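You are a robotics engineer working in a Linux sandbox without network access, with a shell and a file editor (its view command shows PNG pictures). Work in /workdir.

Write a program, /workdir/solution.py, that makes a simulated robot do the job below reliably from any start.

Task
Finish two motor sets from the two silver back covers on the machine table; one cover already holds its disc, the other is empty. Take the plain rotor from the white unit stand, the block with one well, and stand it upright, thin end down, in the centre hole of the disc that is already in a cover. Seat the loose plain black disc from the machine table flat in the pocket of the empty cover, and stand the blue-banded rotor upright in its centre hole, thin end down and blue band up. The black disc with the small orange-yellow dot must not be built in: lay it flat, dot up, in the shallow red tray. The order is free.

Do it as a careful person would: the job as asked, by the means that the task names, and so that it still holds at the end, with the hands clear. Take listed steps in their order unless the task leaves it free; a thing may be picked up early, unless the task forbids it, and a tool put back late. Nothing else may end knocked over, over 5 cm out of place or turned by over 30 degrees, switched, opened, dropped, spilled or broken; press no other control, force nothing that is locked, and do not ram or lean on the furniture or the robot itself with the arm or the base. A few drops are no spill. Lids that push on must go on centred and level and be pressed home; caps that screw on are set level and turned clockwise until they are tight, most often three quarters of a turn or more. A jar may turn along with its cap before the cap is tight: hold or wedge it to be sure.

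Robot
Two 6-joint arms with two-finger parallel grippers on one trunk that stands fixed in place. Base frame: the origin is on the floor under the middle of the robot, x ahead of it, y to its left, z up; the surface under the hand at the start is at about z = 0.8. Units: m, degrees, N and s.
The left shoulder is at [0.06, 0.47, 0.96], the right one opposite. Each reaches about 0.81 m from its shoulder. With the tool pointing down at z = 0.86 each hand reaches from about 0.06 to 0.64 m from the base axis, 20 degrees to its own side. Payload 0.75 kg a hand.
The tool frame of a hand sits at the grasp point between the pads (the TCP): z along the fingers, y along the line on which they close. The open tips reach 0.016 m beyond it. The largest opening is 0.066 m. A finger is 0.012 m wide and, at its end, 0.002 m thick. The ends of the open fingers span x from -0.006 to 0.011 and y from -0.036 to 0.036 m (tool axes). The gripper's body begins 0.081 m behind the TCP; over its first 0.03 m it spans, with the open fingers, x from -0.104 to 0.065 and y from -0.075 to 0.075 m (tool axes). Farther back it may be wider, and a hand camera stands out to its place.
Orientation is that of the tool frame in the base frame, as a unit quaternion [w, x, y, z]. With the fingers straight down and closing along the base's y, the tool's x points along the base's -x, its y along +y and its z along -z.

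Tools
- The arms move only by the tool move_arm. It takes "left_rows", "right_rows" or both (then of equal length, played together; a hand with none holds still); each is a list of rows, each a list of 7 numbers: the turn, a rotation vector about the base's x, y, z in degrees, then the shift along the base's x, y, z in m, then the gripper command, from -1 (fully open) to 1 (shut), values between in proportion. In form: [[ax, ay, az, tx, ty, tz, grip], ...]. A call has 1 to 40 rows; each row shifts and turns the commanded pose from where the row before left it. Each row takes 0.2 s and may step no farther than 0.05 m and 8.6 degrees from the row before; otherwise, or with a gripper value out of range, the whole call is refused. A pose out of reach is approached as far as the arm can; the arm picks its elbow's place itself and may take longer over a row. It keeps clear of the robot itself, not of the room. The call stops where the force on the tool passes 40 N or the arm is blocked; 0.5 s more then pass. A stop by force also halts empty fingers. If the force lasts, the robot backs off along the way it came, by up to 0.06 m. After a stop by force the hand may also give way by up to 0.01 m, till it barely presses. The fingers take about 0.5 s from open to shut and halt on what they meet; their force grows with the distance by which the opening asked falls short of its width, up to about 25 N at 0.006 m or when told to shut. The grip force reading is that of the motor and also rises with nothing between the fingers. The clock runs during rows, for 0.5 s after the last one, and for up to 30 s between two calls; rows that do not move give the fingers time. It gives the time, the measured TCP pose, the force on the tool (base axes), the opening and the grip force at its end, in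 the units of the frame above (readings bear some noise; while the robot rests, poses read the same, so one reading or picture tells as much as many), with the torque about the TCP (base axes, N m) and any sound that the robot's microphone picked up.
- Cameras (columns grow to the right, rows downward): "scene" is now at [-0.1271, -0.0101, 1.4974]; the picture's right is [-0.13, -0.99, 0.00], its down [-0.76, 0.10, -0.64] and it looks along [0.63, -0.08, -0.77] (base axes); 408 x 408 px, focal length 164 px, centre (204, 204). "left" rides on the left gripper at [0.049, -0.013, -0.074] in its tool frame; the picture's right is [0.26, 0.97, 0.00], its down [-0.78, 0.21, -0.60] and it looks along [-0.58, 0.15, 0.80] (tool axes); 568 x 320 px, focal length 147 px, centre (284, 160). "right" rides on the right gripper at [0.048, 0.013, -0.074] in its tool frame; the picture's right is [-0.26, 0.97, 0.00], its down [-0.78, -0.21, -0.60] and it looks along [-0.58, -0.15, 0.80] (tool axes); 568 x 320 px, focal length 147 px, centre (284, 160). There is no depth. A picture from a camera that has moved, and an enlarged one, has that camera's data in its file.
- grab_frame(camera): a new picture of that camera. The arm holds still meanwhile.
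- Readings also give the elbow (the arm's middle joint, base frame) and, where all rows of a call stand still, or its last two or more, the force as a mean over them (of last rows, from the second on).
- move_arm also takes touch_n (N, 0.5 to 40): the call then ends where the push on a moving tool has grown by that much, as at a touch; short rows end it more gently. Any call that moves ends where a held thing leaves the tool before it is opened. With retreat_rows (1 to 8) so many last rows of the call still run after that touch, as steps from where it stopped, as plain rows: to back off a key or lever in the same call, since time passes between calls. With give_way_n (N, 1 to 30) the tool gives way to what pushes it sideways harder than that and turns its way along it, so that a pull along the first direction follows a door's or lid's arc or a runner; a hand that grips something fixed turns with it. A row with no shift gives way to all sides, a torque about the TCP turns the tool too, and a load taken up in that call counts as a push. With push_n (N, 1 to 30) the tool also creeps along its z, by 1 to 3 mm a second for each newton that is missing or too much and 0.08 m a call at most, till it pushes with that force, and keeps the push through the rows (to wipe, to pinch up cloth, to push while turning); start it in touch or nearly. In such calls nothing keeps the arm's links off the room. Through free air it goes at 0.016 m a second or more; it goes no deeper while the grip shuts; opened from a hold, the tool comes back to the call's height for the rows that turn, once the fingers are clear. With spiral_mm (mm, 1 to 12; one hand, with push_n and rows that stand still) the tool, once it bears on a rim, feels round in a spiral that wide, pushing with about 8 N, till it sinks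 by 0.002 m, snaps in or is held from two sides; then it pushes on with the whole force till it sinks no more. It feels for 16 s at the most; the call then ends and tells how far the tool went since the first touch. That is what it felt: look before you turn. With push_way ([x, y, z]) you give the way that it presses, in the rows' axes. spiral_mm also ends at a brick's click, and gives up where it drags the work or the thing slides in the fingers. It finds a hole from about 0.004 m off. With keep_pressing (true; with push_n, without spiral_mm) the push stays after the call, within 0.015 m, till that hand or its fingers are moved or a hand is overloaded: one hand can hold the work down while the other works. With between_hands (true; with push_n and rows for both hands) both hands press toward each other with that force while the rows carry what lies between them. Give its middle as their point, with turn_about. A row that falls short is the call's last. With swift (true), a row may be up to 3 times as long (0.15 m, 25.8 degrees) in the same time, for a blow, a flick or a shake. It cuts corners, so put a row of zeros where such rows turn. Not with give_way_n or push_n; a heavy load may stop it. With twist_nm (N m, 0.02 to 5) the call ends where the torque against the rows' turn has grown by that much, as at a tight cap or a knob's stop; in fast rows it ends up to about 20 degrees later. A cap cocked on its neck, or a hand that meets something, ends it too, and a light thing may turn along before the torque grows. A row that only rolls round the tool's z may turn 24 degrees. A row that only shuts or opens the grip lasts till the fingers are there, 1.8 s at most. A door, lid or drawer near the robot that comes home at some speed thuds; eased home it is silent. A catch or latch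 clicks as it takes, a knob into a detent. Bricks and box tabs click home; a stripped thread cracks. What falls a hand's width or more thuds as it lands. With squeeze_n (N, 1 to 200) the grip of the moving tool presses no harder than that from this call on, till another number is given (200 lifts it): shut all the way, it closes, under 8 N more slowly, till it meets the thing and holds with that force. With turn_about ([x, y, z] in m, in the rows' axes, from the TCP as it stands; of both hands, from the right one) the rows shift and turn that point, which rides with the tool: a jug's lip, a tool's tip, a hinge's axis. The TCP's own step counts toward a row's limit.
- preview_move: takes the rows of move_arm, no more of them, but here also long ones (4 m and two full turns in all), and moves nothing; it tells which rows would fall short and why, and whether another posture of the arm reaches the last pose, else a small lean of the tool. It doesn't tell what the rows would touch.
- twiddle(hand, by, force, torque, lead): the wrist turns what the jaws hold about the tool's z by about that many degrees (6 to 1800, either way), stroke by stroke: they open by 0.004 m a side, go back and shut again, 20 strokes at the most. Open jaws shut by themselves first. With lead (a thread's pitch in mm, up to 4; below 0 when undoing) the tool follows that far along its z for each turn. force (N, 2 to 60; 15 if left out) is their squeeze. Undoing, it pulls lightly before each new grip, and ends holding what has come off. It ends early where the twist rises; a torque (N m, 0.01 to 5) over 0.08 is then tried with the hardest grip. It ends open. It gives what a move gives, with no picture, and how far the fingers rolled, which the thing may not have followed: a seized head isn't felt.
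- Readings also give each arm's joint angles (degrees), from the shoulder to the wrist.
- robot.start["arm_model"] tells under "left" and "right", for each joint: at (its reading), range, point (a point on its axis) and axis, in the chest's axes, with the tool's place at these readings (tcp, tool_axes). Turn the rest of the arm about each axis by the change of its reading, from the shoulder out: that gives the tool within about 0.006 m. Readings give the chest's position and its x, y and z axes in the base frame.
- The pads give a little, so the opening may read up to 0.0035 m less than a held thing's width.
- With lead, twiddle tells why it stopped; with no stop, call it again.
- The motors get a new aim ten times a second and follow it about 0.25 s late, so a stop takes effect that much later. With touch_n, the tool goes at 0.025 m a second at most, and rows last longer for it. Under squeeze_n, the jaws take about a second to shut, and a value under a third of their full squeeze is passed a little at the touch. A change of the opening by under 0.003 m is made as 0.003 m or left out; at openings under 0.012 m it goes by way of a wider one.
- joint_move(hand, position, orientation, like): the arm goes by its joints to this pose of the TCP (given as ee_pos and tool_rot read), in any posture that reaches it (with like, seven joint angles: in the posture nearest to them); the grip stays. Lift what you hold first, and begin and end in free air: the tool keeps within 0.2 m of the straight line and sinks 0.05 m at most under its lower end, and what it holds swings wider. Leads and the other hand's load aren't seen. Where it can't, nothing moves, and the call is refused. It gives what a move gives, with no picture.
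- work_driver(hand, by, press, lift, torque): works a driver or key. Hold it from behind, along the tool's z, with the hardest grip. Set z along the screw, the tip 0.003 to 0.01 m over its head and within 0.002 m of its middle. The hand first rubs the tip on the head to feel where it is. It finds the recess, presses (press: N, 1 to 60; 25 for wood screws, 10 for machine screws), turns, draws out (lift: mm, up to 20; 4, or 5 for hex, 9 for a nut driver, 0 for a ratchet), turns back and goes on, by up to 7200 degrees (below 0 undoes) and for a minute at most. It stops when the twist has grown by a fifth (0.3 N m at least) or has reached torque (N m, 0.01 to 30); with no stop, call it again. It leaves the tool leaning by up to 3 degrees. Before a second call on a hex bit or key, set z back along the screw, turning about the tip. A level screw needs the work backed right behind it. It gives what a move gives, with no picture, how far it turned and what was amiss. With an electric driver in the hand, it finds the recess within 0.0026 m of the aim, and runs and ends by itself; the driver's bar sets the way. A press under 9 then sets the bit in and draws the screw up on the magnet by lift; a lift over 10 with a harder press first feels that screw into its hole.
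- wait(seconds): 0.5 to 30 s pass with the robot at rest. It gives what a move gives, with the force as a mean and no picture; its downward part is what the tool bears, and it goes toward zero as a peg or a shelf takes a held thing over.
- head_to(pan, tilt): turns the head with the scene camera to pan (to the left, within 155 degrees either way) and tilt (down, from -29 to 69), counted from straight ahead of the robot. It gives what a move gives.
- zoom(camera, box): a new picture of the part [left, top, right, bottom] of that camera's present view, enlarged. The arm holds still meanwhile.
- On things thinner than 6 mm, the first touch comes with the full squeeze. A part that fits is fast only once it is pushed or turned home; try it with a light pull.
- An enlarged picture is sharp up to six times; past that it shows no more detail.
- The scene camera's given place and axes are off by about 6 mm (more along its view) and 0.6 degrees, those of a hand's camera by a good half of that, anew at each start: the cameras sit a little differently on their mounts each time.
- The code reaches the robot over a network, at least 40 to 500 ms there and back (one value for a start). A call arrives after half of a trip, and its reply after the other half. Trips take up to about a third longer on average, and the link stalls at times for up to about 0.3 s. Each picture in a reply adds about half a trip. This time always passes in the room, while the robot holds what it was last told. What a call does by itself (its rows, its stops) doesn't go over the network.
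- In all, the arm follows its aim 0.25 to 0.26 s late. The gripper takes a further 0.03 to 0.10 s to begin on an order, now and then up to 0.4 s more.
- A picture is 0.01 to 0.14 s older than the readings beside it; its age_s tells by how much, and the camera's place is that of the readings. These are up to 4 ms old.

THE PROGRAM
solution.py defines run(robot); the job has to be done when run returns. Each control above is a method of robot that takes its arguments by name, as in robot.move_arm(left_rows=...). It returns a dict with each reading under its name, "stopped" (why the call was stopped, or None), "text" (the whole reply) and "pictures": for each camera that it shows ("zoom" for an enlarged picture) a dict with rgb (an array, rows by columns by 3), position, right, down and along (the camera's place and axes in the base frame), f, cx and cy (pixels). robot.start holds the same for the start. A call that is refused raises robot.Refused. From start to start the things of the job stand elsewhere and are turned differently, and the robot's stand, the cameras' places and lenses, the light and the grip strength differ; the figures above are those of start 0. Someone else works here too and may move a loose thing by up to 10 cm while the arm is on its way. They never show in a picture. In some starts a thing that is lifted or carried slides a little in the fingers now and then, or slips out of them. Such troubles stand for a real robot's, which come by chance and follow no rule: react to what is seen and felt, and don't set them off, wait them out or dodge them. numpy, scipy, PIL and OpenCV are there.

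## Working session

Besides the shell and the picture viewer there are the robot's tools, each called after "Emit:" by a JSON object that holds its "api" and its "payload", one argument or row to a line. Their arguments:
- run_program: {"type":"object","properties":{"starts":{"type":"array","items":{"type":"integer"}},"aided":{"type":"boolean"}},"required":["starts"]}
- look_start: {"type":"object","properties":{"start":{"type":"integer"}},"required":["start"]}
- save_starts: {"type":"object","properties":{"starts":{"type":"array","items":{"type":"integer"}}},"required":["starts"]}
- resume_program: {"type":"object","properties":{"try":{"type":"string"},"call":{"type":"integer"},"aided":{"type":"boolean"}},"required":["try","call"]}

Start 0 reads:
clock: 0.0
left_ee_pos: [0.334, 0.1176, 1.044]
left_tool_rot: [-0.004, 0.001, 1.0, 0.005]
left_ft_force: [-0.2, -0.7, 0.4]
left_wrist_torque: [0.06, 0.0, 0.03]
left_gripper_width: 0.066
left_gripper_force: 0.0
left_joint angles: [52.1, 18.0, 0.0, 68.8, 0.1, 94.0, 51.9]
left_elbow: [0.1519, 0.352, 1.2272]
right_ee_pos: [0.3202, -0.1511, 1.0402]
right_tool_rot: [-0.003, -0.001, 1.0, -0.003]
right_ft_force: [0.1, 0.5, -0.7]
right_wrist_torque: [-0.05, 0.05, -0.01]
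right_gripper_width: 0.066
right_gripper_force: 0.1
right_joint angles: [50.8, 10.6, 0.0, 80.1, 0.0, 89.8, 50.6]
right_elbow: [0.1319, -0.3821, 1.244]
chest position: [0.0002, 0.0001, 0.9601]
chest axes: [[1.0, -0.0002, 0.0], [0.0002, 1.0, 0.0], [0.0, 0.0, 1.0]]
head pan, tilt: [-7.2, 50.2]
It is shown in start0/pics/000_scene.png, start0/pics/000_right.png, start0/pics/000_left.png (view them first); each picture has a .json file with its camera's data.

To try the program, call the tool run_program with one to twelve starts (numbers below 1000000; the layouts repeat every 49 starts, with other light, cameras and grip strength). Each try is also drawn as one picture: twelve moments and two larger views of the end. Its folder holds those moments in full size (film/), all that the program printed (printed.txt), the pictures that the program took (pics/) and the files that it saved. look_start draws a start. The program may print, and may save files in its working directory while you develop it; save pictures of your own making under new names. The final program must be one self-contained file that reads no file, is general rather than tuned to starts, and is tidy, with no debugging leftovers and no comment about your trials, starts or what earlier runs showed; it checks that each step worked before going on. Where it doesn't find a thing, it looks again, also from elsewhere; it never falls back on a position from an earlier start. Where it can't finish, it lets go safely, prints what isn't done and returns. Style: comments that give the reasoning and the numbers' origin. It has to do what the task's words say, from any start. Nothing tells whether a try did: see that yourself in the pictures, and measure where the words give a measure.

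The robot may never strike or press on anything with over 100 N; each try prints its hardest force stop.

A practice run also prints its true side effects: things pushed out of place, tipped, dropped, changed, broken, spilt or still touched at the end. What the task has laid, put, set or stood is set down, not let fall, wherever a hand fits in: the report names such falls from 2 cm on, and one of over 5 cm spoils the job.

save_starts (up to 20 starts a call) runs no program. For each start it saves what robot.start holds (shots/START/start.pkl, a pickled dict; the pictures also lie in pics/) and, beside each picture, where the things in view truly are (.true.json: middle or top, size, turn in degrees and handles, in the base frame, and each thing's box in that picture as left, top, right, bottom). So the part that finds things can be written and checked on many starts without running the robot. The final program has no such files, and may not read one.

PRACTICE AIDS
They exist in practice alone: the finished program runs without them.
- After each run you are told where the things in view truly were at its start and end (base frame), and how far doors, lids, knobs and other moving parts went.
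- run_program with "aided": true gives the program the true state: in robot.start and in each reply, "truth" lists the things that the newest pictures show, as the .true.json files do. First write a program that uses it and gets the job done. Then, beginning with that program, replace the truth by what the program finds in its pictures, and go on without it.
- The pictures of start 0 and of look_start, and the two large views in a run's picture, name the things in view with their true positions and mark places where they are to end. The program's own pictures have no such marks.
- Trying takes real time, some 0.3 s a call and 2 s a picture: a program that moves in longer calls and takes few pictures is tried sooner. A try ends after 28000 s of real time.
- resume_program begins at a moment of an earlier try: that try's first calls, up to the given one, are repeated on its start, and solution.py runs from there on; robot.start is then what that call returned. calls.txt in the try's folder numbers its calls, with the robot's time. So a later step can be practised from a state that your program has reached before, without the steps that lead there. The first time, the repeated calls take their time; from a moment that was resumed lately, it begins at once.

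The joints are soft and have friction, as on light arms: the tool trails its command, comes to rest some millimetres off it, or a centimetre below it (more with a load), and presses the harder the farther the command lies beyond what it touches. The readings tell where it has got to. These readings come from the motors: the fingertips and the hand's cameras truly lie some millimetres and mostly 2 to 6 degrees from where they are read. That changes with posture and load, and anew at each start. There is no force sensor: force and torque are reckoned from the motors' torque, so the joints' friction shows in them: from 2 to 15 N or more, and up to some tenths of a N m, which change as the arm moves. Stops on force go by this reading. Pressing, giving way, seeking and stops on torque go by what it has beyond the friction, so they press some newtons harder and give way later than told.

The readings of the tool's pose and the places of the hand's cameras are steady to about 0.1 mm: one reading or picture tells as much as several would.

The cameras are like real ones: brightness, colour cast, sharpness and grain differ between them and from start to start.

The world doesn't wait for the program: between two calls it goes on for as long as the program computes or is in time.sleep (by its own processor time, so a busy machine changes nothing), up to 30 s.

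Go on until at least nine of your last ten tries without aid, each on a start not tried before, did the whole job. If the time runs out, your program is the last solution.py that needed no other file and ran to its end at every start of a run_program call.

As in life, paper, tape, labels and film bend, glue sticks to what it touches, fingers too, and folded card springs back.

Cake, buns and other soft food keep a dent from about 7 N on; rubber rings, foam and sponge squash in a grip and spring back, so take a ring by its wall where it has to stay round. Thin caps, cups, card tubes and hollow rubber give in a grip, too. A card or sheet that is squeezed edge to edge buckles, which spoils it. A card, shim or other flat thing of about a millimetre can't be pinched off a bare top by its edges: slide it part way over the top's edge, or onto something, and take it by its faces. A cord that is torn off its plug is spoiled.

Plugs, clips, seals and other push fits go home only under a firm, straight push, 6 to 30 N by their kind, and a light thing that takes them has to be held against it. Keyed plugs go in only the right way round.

```bash
cd /workdir; ls -laR . | head -50; cat start0/pics/*.json; nproc; free -g; python3 -c "import numpy, scipy, cv2, PIL; print(numpy.__version__, scipy.__version__, cv2.__version__, PIL.__version__)"; python3 --version; pip list 2>/dev/null
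```

```text
.:
total 16
drwxr-xr-x  4 agent agent 4096 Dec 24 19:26 .
drwxr-xr-x 22 root  root  4096 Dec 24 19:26 ..
drwxr-xr-x  2 agent agent 4096 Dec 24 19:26 pics
drwxr-xr-x  3 agent agent 4096 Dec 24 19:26 start0

./pics:
total 8
drwxr-xr-x 2 agent agent 4096 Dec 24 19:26 .
drwxr-xr-x 4 agent agent 4096 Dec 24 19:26 ..

./start0:
total 12
drwxr-xr-x 3 agent agent 4096 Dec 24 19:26 .
drwxr-xr-x 4 agent agent 4096 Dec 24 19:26 ..
drwxr-xr-x 2 agent agent 4096 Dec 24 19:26 pics

./start0/pics:
total 848
drwxr-xr-x 2 agent agent   4096 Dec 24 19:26 .
drwxr-xr-x 3 agent agent   4096 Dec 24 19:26 ..
-rw-r--r-- 1 agent agent    196 Jan  1  1970 000_left.json
-rw-r--r-- 1 agent agent 271851 Jan  1  1970 000_left.png
-rw-r--r-- 1 agent agent    199 Jan  1  1970 000_right.json
-rw-r--r-- 1 agent agent 261040 Jan  1  1970 000_right.png
-rw-r--r-- 1 agent agent    200 Jan  1  1970 000_scene.json
-rw-r--r-- 1 agent agent 307720 Jan  1  1970 000_scene.png
{"position": [0.2868, 0.1036, 1.118], "right": [-0.2535, 0.9673, 0.0115], "down": [0.781, 0.1977, 0.5924], "along": [0.5707, 0.1592, -0.8056], "f": 147.1, "cx": 284.0, "cy": 160.0, "age_s": 0.041}{"position": [0.2721, -0.1377, 1.1145], "right": [0.2544, 0.967, -0.0091], "down": [0.7794, -0.1995, 0.594], "along": [0.5726, -0.1583, -0.8044], "f": 147.1, "cx": 284.0, "cy": 160.0, "age_s": 0.016}{"position": [-0.1271, -0.0101, 1.4974], "right": [-0.1258, -0.9921, 0.0], "down": [-0.7625, 0.0967, -0.6398], "along": [0.6347, -0.0805, -0.7686], "f": 163.8, "cx": 204.0, "cy": 204.0, "age_s": 0.04}2
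               total        used        free      shared  buff/cache   available
Mem:               3           0           3           0           0           3
Swap:              0           0           0
2.3.5 1.16.1 4.12.0 12.3.0
Python 3.13.15
```

View /workdir/start0/pics/000_scene.png

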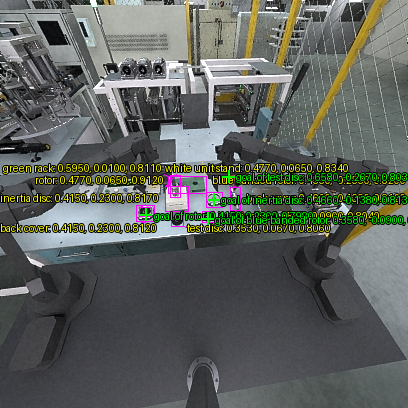

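View /workdir/start0/pics/000_right.png

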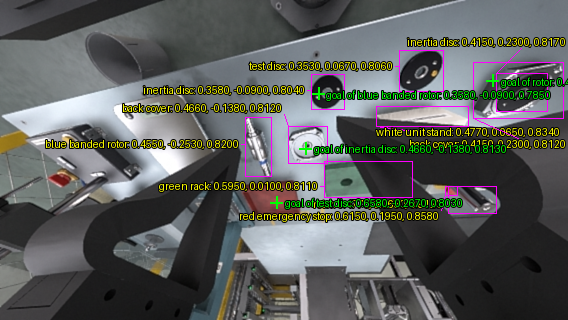

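View /workdir/start0/pics/000_left.png

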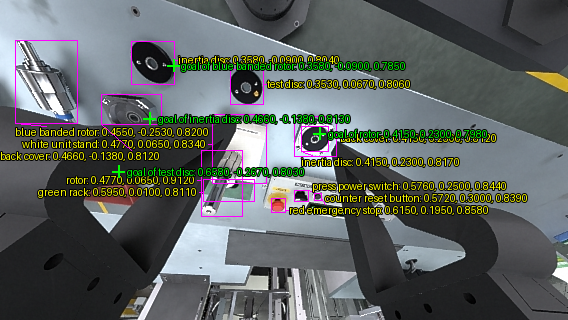

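Emit:
{"api": "save_starts", "payload": {
  "starts": [0,1,2,3,4,5,6,7,8,9,10,11,12,13,14,15,16,17,18,19]
}}

```text
shots/0: start.pkl, pics/000_scene.true.json, pics/000_right.true.json, pics/000_left.true.json
shots/1: start.pkl, pics/000_scene.true.json, pics/000_right.true.json, pics/000_left.true.json
shots/2: start.pkl, pics/000_scene.true.json, pics/000_right.true.json, pics/000_left.true.json
shots/3: start.pkl, pics/000_scene.true.json, pics/000_right.true.json, pics/000_left.true.json
shots/4: start.pkl, pics/000_scene.true.json, pics/000_right.true.json, pics/000_left.true.json
shots/5: start.pkl, pics/000_scene.true.json, pics/000_right.true.json, pics/000_left.true.json
shots/6: start.pkl, pics/000_scene.true.json, pics/000_right.true.json, pics/000_left.true.json
shots/7: start.pkl, pics/000_scene.true.json, pics/000_right.true.json, pics/000_left.true.json
shots/8: start.pkl, pics/000_scene.true.json, pics/000_right.true.json, pics/000_left.true.json
shots/9: start.pkl, pics/000_scene.true.json, pics/000_right.true.json, pics/000_left.true.json
shots/10: start.pkl, pics/000_scene.true.json, pics/000_right.true.json, pics/000_left.true.json
shots/11: start.pkl, pics/000_scene.true.json, pics/000_right.true.json, pics/000_left.true.json
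shots/12: start.pkl, pics/000_scene.true.json, pics/000_right.true.json, pics/000_left.true.json
shots/13: start.pkl, pics/000_scene.true.json, pics/000_right.true.json, pics/000_left.true.json
shots/14: start.pkl, pics/000_scene.true.json, pics/000_right.true.json, pics/000_left.true.json
shots/15: start.pkl, pics/000_scene.true.json, pics/000_right.true.json, pics/000_left.true.json
shots/16: start.pkl, pics/000_scene.true.json, pics/000_right.true.json, pics/000_left.true.json
shots/17: start.pkl, pics/000_scene.true.json, pics/000_right.true.json, pics/000_left.true.json
shots/18: start.pkl, pics/000_scene.true.json, pics/000_right.true.json, pics/000_left.true.json
shots/19: start.pkl, pics/000_scene.true.json, pics/000_right.true.json, pics/000_left.true.json
```

```bash
cd /workdir; ls -R shots/0; cat shots/0/pics/000_scene.true.json; echo; cat shots/0/pics/000_left.true.json; echo; python3 -c "
import pickle
d=pickle.load(open('shots/0/start.pkl','rb'))
for k,v in d.items():
    if k=='pictures':
        for c,p in v.items(): print(c,{a:(b.shape if hasattr(b,'shape') else b) for a,b in p.items()})
    else: print(k,':',v)
"
```

```text
shots/0:
pics
start.pkl

shots/0/pics:
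000_left.json
000_left.png
000_left.true.json
000_right.json
000_right.png
000_right.true.json
000_scene.json
000_scene.png
000_scene.true.json
{"time_s": 0.0, "things": [{"name": "rotor", "centre": [0.477, 0.065, 0.912], "size": [0.04, 0.04, 0.16], "yaw": -90.0, "tilt": 0, "foot_top_z": [0.832, 0.992], "box": [170, 175, 180, 197]}, {"name": "inertia disc bore", "top": [0.415, 0.23, 0.798], "size": [0.014, 0.014], "yaw": -102.0}, {"name": "inertia disc", "centre": [0.358, -0.09, 0.804], "size": [0.059, 0.059, 0.009], "yaw": -128.0, "tilt": 0, "foot_top_z": [0.8, 0.809], "box": [202, 211, 214, 222]}, {"name": "back cover pocket", "top": [0.466, -0.138, 0.813], "size": [0.063, 0.063], "yaw": -85.0}, {"name": "blue banded rotor", "centre": [0.455, -0.253, 0.82], "size": [0.04, 0.04, 0.16], "yaw": -90.0, "tilt": 90, "foot_top_z": [0.797, 0.843], "box": [230, 187, 240, 210]}, {"name": "inertia disc bore", "top": [0.358, -0.09, 0.785], "size": [0.014, 0.014], "yaw": 55.0}, {"name": "test disc", "centre": [0.353, 0.067, 0.806], "size": [0.059, 0.059, 0.012], "yaw": 76.0, "tilt": 0, "foot_top_z": [0.8, 0.811], "box": [171, 215, 183, 226]}, {"name": "red reject tray", "top": [0.658, -0.267, 0.803], "size": [0.152, 0.142], "yaw": 90.0}, {"name": "white unit stand", "centre": [0.477, 0.065, 0.834], "size": [0.11, 0.11, 0.068], "yaw": -90.0, "tilt": 0, "foot_top_z": [0.8, 0.868], "box": [165, 186, 188, 211]}, {"name": "inertia disc", "centre": [0.415, 0.23, 0.817], "size": [0.059, 0.059, 0.009], "yaw": -90.0, "tilt": 0, "foot_top_z": [0.813, 0.822], "box": [139, 207, 151, 216]}, {"name": "back cover", "centre": [0.415, 0.23, 0.812], "size": [0.08, 0.08, 0.024], "yaw": -90.0, "tilt": 0, "foot_top_z": [0.8, 0.824], "box": [136, 205, 154, 221]}, {"name": "back cover", "centre": [0.466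, -0.138, 0.812], "size": [0.08, 0.08, 0.024], "yaw": -83.0, "tilt": 0, "foot_top_z": [0.8, 0.824], "box": [206, 192, 222, 207]}, {"name": "press power switch", "centre": [0.576, 0.25, 0.844], "handles": [[0.576, 0.25, 0.849]], "moves": "turns", "axis": [0.0, 0.0, -1.0], "pivot": [0.576, 0.25, 0.832], "now": 90.0, "shut_open": [0.0, 90.0]}, {"name": "red emergency stop", "centre": [0.615, 0.195, 0.858], "handles": [[0.615, 0.195, 0.858]], "moves": "slides", "axis": [0.0, 0.0, -1.0], "now": 0.0, "shut_open": [0.0, 0.008]}, {"name": "counter reset button", "centre": [0.572, 0.3, 0.839], "handles": [[0.572, 0.3, 0.843]], "moves": "slides", "axis": [0.0, 0.0, -1.0], "now": -0.0, "shut_open": [0.0, 0.004]}, {"name": "green rack", "centre": [0.595, 0.01, 0.811], "size": [0.22, 0.11, 0.022], "yaw": -90.0, "tilt": 0, "foot_top_z": [0.8, 0.822], "box": [168, 176, 206, 193]}]}
{"time_s": 0.0, "things": [{"name": "rotor", "centre": [0.477, 0.065, 0.912], "size": [0.04, 0.04, 0.16], "yaw": -90.0, "tilt": 0, "foot_top_z": [0.832, 0.992], "box": [201, 150, 242, 216]}, {"name": "inertia disc bore", "top": [0.415, 0.23, 0.798], "size": [0.014, 0.014], "yaw": -102.0}, {"name": "inertia disc", "centre": [0.358, -0.09, 0.804], "size": [0.059, 0.059, 0.009], "yaw": -128.0, "tilt": 0, "foot_top_z": [0.8, 0.809], "box": [131, 41, 174, 84]}, {"name": "back cover pocket", "top": [0.466, -0.138, 0.813], "size": [0.063, 0.063], "yaw": -85.0}, {"name": "blue banded rotor", "centre": [0.455, -0.253, 0.82], "size": [0.04, 0.04, 0.16], "yaw": -90.0, "tilt": 90, "foot_top_z": [0.797, 0.843], "box": [15, 40, 77, 123]}, {"name": "inertia disc bore", "top": [0.358, -0.09, 0.785], "size": [0.014, 0.014], "yaw": 55.0}, {"name": "test disc", "centre": [0.353, 0.067, 0.806], "size": [0.059, 0.059, 0.012], "yaw":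 76.0, "tilt": 0, "foot_top_z": [0.8, 0.811], "box": [230, 69, 263, 104]}, {"name": "red reject tray", "top": [0.658, -0.267, 0.803], "size": [0.152, 0.142], "yaw": 90.0}, {"name": "white unit stand", "centre": [0.477, 0.065, 0.834], "size": [0.11, 0.11, 0.068], "yaw": -90.0, "tilt": 0, "foot_top_z": [0.8, 0.868], "box": [212, 114, 266, 183]}, {"name": "inertia disc", "centre": [0.415, 0.23, 0.817], "size": [0.059, 0.059, 0.009], "yaw": -90.0, "tilt": 0, "foot_top_z": [0.813, 0.822], "box": [301, 126, 328, 151]}, {"name": "back cover", "centre": [0.415, 0.23, 0.812], "size": [0.08, 0.08, 0.024], "yaw": -90.0, "tilt": 0, "foot_top_z": [0.8, 0.824], "box": [294, 116, 336, 156]}, {"name": "back cover", "centre": [0.466, -0.138, 0.812], "size": [0.08, 0.08, 0.024], "yaw": -83.0, "tilt": 0, "foot_top_z": [0.8, 0.824], "box": [101, 94, 161, 124]}, {"name": "press power switch", "centre": [0.576, 0.25, 0.844], "handles": [[0.576, 0.25, 0.849]], "moves": "turns", "axis": [0.0, 0.0, -1.0], "pivot": [0.576, 0.25, 0.832], "now": 90.0, "shut_open": [0.0, 90.0], "box": [294, 190, 308, 201]}, {"name": "red emergency stop", "centre": [0.615, 0.195, 0.858], "handles": [[0.615, 0.195, 0.858]], "moves": "slides", "axis": [0.0, 0.0, -1.0], "now": 0.0, "shut_open": [0.0, 0.008], "box": [271, 198, 285, 212]}, {"name": "counter reset button", "centre": [0.572, 0.3, 0.839], "handles": [[0.572, 0.3, 0.843]], "moves": "slides", "axis": [0.0, 0.0, -1.0], "now": -0.0, "shut_open": [0.0, 0.004], "box": [314, 193, 321, 200]}, {"name": "green rack", "centre": [0.595, 0.01, 0.811], "size": [0.22, 0.11, 0.022], "yaw": -90.0, "tilt": 0, "foot_top_z": [0.8, 0.822], "box": [203, 179, 254, 201]}]}
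stopped : None
text : clock: 0.0
left_ee_pos: [0.334, 0.1176, 1.044]
left_tool_rot: [-0.004, 0.001, 1.0, 0.005]
left_ft_force: [-0.2, -0.7, 0.4]
left_wrist_torque: [0.06, 0.0, 0.03]
left_gripper_width: 0.066
left_gripper_force: 0.0
left_joint angles: [52.1, 18.0, 0.0, 68.8, 0.1, 94.0, 51.9]
left_elbow: [0.1519, 0.352, 1.2272]
right_ee_pos: [0.3202, -0.1511, 1.0402]
right_tool_rot: [-0.003, -0.001, 1.0, -0.003]
right_ft_force: [0.1, 0.5, -0.7]
right_wrist_torque: [-0.05, 0.05, -0.01]
right_gripper_width: 0.066
right_gripper_force: 0.1
right_joint angles: [50.8, 10.6, 0.0, 80.1, 0.0, 89.8, 50.6]
right_elbow: [0.1319, -0.3821, 1.244]
chest position: [0.0002, 0.0001, 0.9601]
chest axes: [[1.0, -0.0002, 0.0], [0.0002, 1.0, 0.0], [0.0, 0.0, 1.0]]
head pan, tilt: [-7.2, 50.2]
clock : 0.0
left_ee_pos : [0.334, 0.1176, 1.044]
left_tool_rot : [-0.004, 0.001, 1.0, 0.005]
left_ft_force : [-0.2, -0.7, 0.4]
left_wrist_torque : [0.06, 0.0, 0.03]
left_gripper_width : 0.066
left_gripper_force : 0.0
left_joint angles : [52.1, 18.0, 0.0, 68.8, 0.1, 94.0, 51.9]
left_elbow : [0.1519, 0.352, 1.2272]
right_ee_pos : [0.3202, -0.1511, 1.0402]
right_tool_rot : [-0.003, -0.001, 1.0, -0.003]
right_ft_force : [0.1, 0.5, -0.7]
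right_wrist_torque : [-0.05, 0.05, -0.01]
right_gripper_width : 0.066
right_gripper_force : 0.1
right_joint angles : [50.8, 10.6, 0.0, 80.1, 0.0, 89.8, 50.6]
right_elbow : [0.1319, -0.3821, 1.244]
chest position : [0.0002, 0.0001, 0.9601]
chest axes : [[1.0, -0.0002, 0.0], [0.0002, 1.0, 0.0], [0.0, 0.0, 1.0]]
head pan, tilt : [-7.2, 50.2]
scene {'position': (3,), 'right': (3,), 'down': (3,), 'along': (3,), 'f': 163.8, 'cx': 204.0, 'cy': 204.0, 'age_s': 0.04, 'rgb': (408, 408, 3)}
right {'position': (3,), 'right': (3,), 'down': (3,), 'along': (3,), 'f': 147.1, 'cx': 284.0, 'cy': 160.0, 'age_s': 0.016, 'rgb': (320, 568, 3)}
left {'position': (3,), 'right': (3,), 'down': (3,), 'along': (3,), 'f': 147.1, 'cx': 284.0, 'cy': 160.0, 'age_s': 0.041, 'rgb': (320, 568, 3)}
arm_model : {'left': {'at': [52.11, 18.01, 0.0, 68.79, 0.06, 93.96, 51.94], 'range': [[-175.0, 175.0], [-104.0, 70.0], [0.0, 0.0], [2.0, 178.0], [-175.0, 175.0], [-105.0, 126.0], [-175.0, 175.0]], 'point': [[0.06, 0.47, -0.048], [0.06, 0.47, 0.0], [0.06, 0.47, 0.0], [0.1517, 0.3521, 0.2669], [0.2744, 0.1945, 0.278], [0.3357, 0.1157, 0.2836], [0.3347, 0.1167, 0.1789]], 'axis': [[0.0, 0.0, -1.0], [0.7892, 0.6141, 0.0], [0.0, 0.0, 0.0], [0.7892, 0.6141, 0.0], [-0.6131, 0.788, -0.0557], [0.7893, 0.6141, -0.001], [0.0091, -0.0099, 0.9999]], 'slides': [False, False, False, False, False, False, False], 'tcp': [0.334, 0.1177, 0.0839], 'tool_axes': [[-1.0, 0.0022, 0.0083], [0.0023, 0.9999, 0.0099], [-0.0083, 0.0099, -0.9999]]}, 'right': {'at': [50.79, 10.6, 0.0, 80.13, -0.01, 89.84, 50.64], 'range': [[-175.0, 175.0], [-104.0, 70.0], [0.0, 0.0], [2.0, 178.0], [-175.0, 175.0], [-105.0, 126.0], [-175.0, 175.0]], 'point': [[0.06, -0.47, -0.048], [0.06, -0.47, 0.0], [0.06, -0.47, 0.0], [0.1319, -0.3819, 0.2839], [0.2583, -0.2269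, 0.2814], [0.3215, -0.1495, 0.2801], [0.3209, -0.1503, 0.1753]], 'axis': [[0.0, 0.0, 1.0], [-0.7748, 0.6322, 0.0], [0.0, 0.0, 0.0], [-0.7748, 0.6322, 0.0], [0.6322, 0.7747, -0.0128], [-0.7748, 0.6322, -0.0001], [-0.0062, -0.0078, -1.0]], 'slides': [False, False, False, False, False, False, False], 'tcp': [0.3204, -0.151, 0.0803], 'tool_axes': [[-1.0, -0.0017, 0.0054], [-0.0017, 1.0, -0.0078], [-0.0054, -0.0078, -1.0]]}}
```

Emit:
{"api": "save_starts", "payload": {
  "starts": [20,21,22,23,24,25,26,27,28,29,30,31,32,33,34,35,36,37,38,39]
}}

```text
shots/20: start.pkl, pics/000_scene.true.json, pics/000_right.true.json, pics/000_left.true.json
shots/21: start.pkl, pics/000_scene.true.json, pics/000_right.true.json, pics/000_left.true.json
shots/22: start.pkl, pics/000_scene.true.json, pics/000_right.true.json, pics/000_left.true.json
shots/23: start.pkl, pics/000_scene.true.json, pics/000_right.true.json, pics/000_left.true.json
shots/24: start.pkl, pics/000_scene.true.json, pics/000_right.true.json, pics/000_left.true.json
shots/25: start.pkl, pics/000_scene.true.json, pics/000_right.true.json, pics/000_left.true.json
shots/26: start.pkl, pics/000_scene.true.json, pics/000_right.true.json, pics/000_left.true.json
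shots/27: start.pkl, pics/000_scene.true.json, pics/000_right.true.json, pics/000_left.true.json
shots/28: start.pkl, pics/000_scene.true.json, pics/000_right.true.json, pics/000_left.true.json
shots/29: start.pkl, pics/000_scene.true.json, pics/000_right.true.json, pics/000_left.true.json
shots/30: start.pkl, pics/000_scene.true.json, pics/000_right.true.json, pics/000_left.true.json
shots/31: start.pkl, pics/000_scene.true.json, pics/000_right.true.json, pics/000_left.true.json
shots/32: start.pkl, pics/000_scene.true.json, pics/000_right.true.json, pics/000_left.true.json
shots/33: start.pkl, pics/000_scene.true.json, pics/000_right.true.json, pics/000_left.true.json
shots/34: start.pkl, pics/000_scene.true.json, pics/000_right.true.json, pics/000_left.true.json
shots/35: start.pkl, pics/000_scene.true.json, pics/000_right.true.json, pics/000_left.true.json
shots/36: start.pkl, pics/000_scene.true.json, pics/000_right.true.json, pics/000_left.true.json
shots/37: start.pkl, pics/000_scene.true.json, pics/000_right.true.json, pics/000_left.true.json
shots/38: start.pkl, pics/000_scene.true.json, pics/000_right.true.json, pics/000_left.true.json
shots/39: start.pkl, pics/000_scene.true.json, pics/000_right.true.json, pics/000_left.true.json
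```

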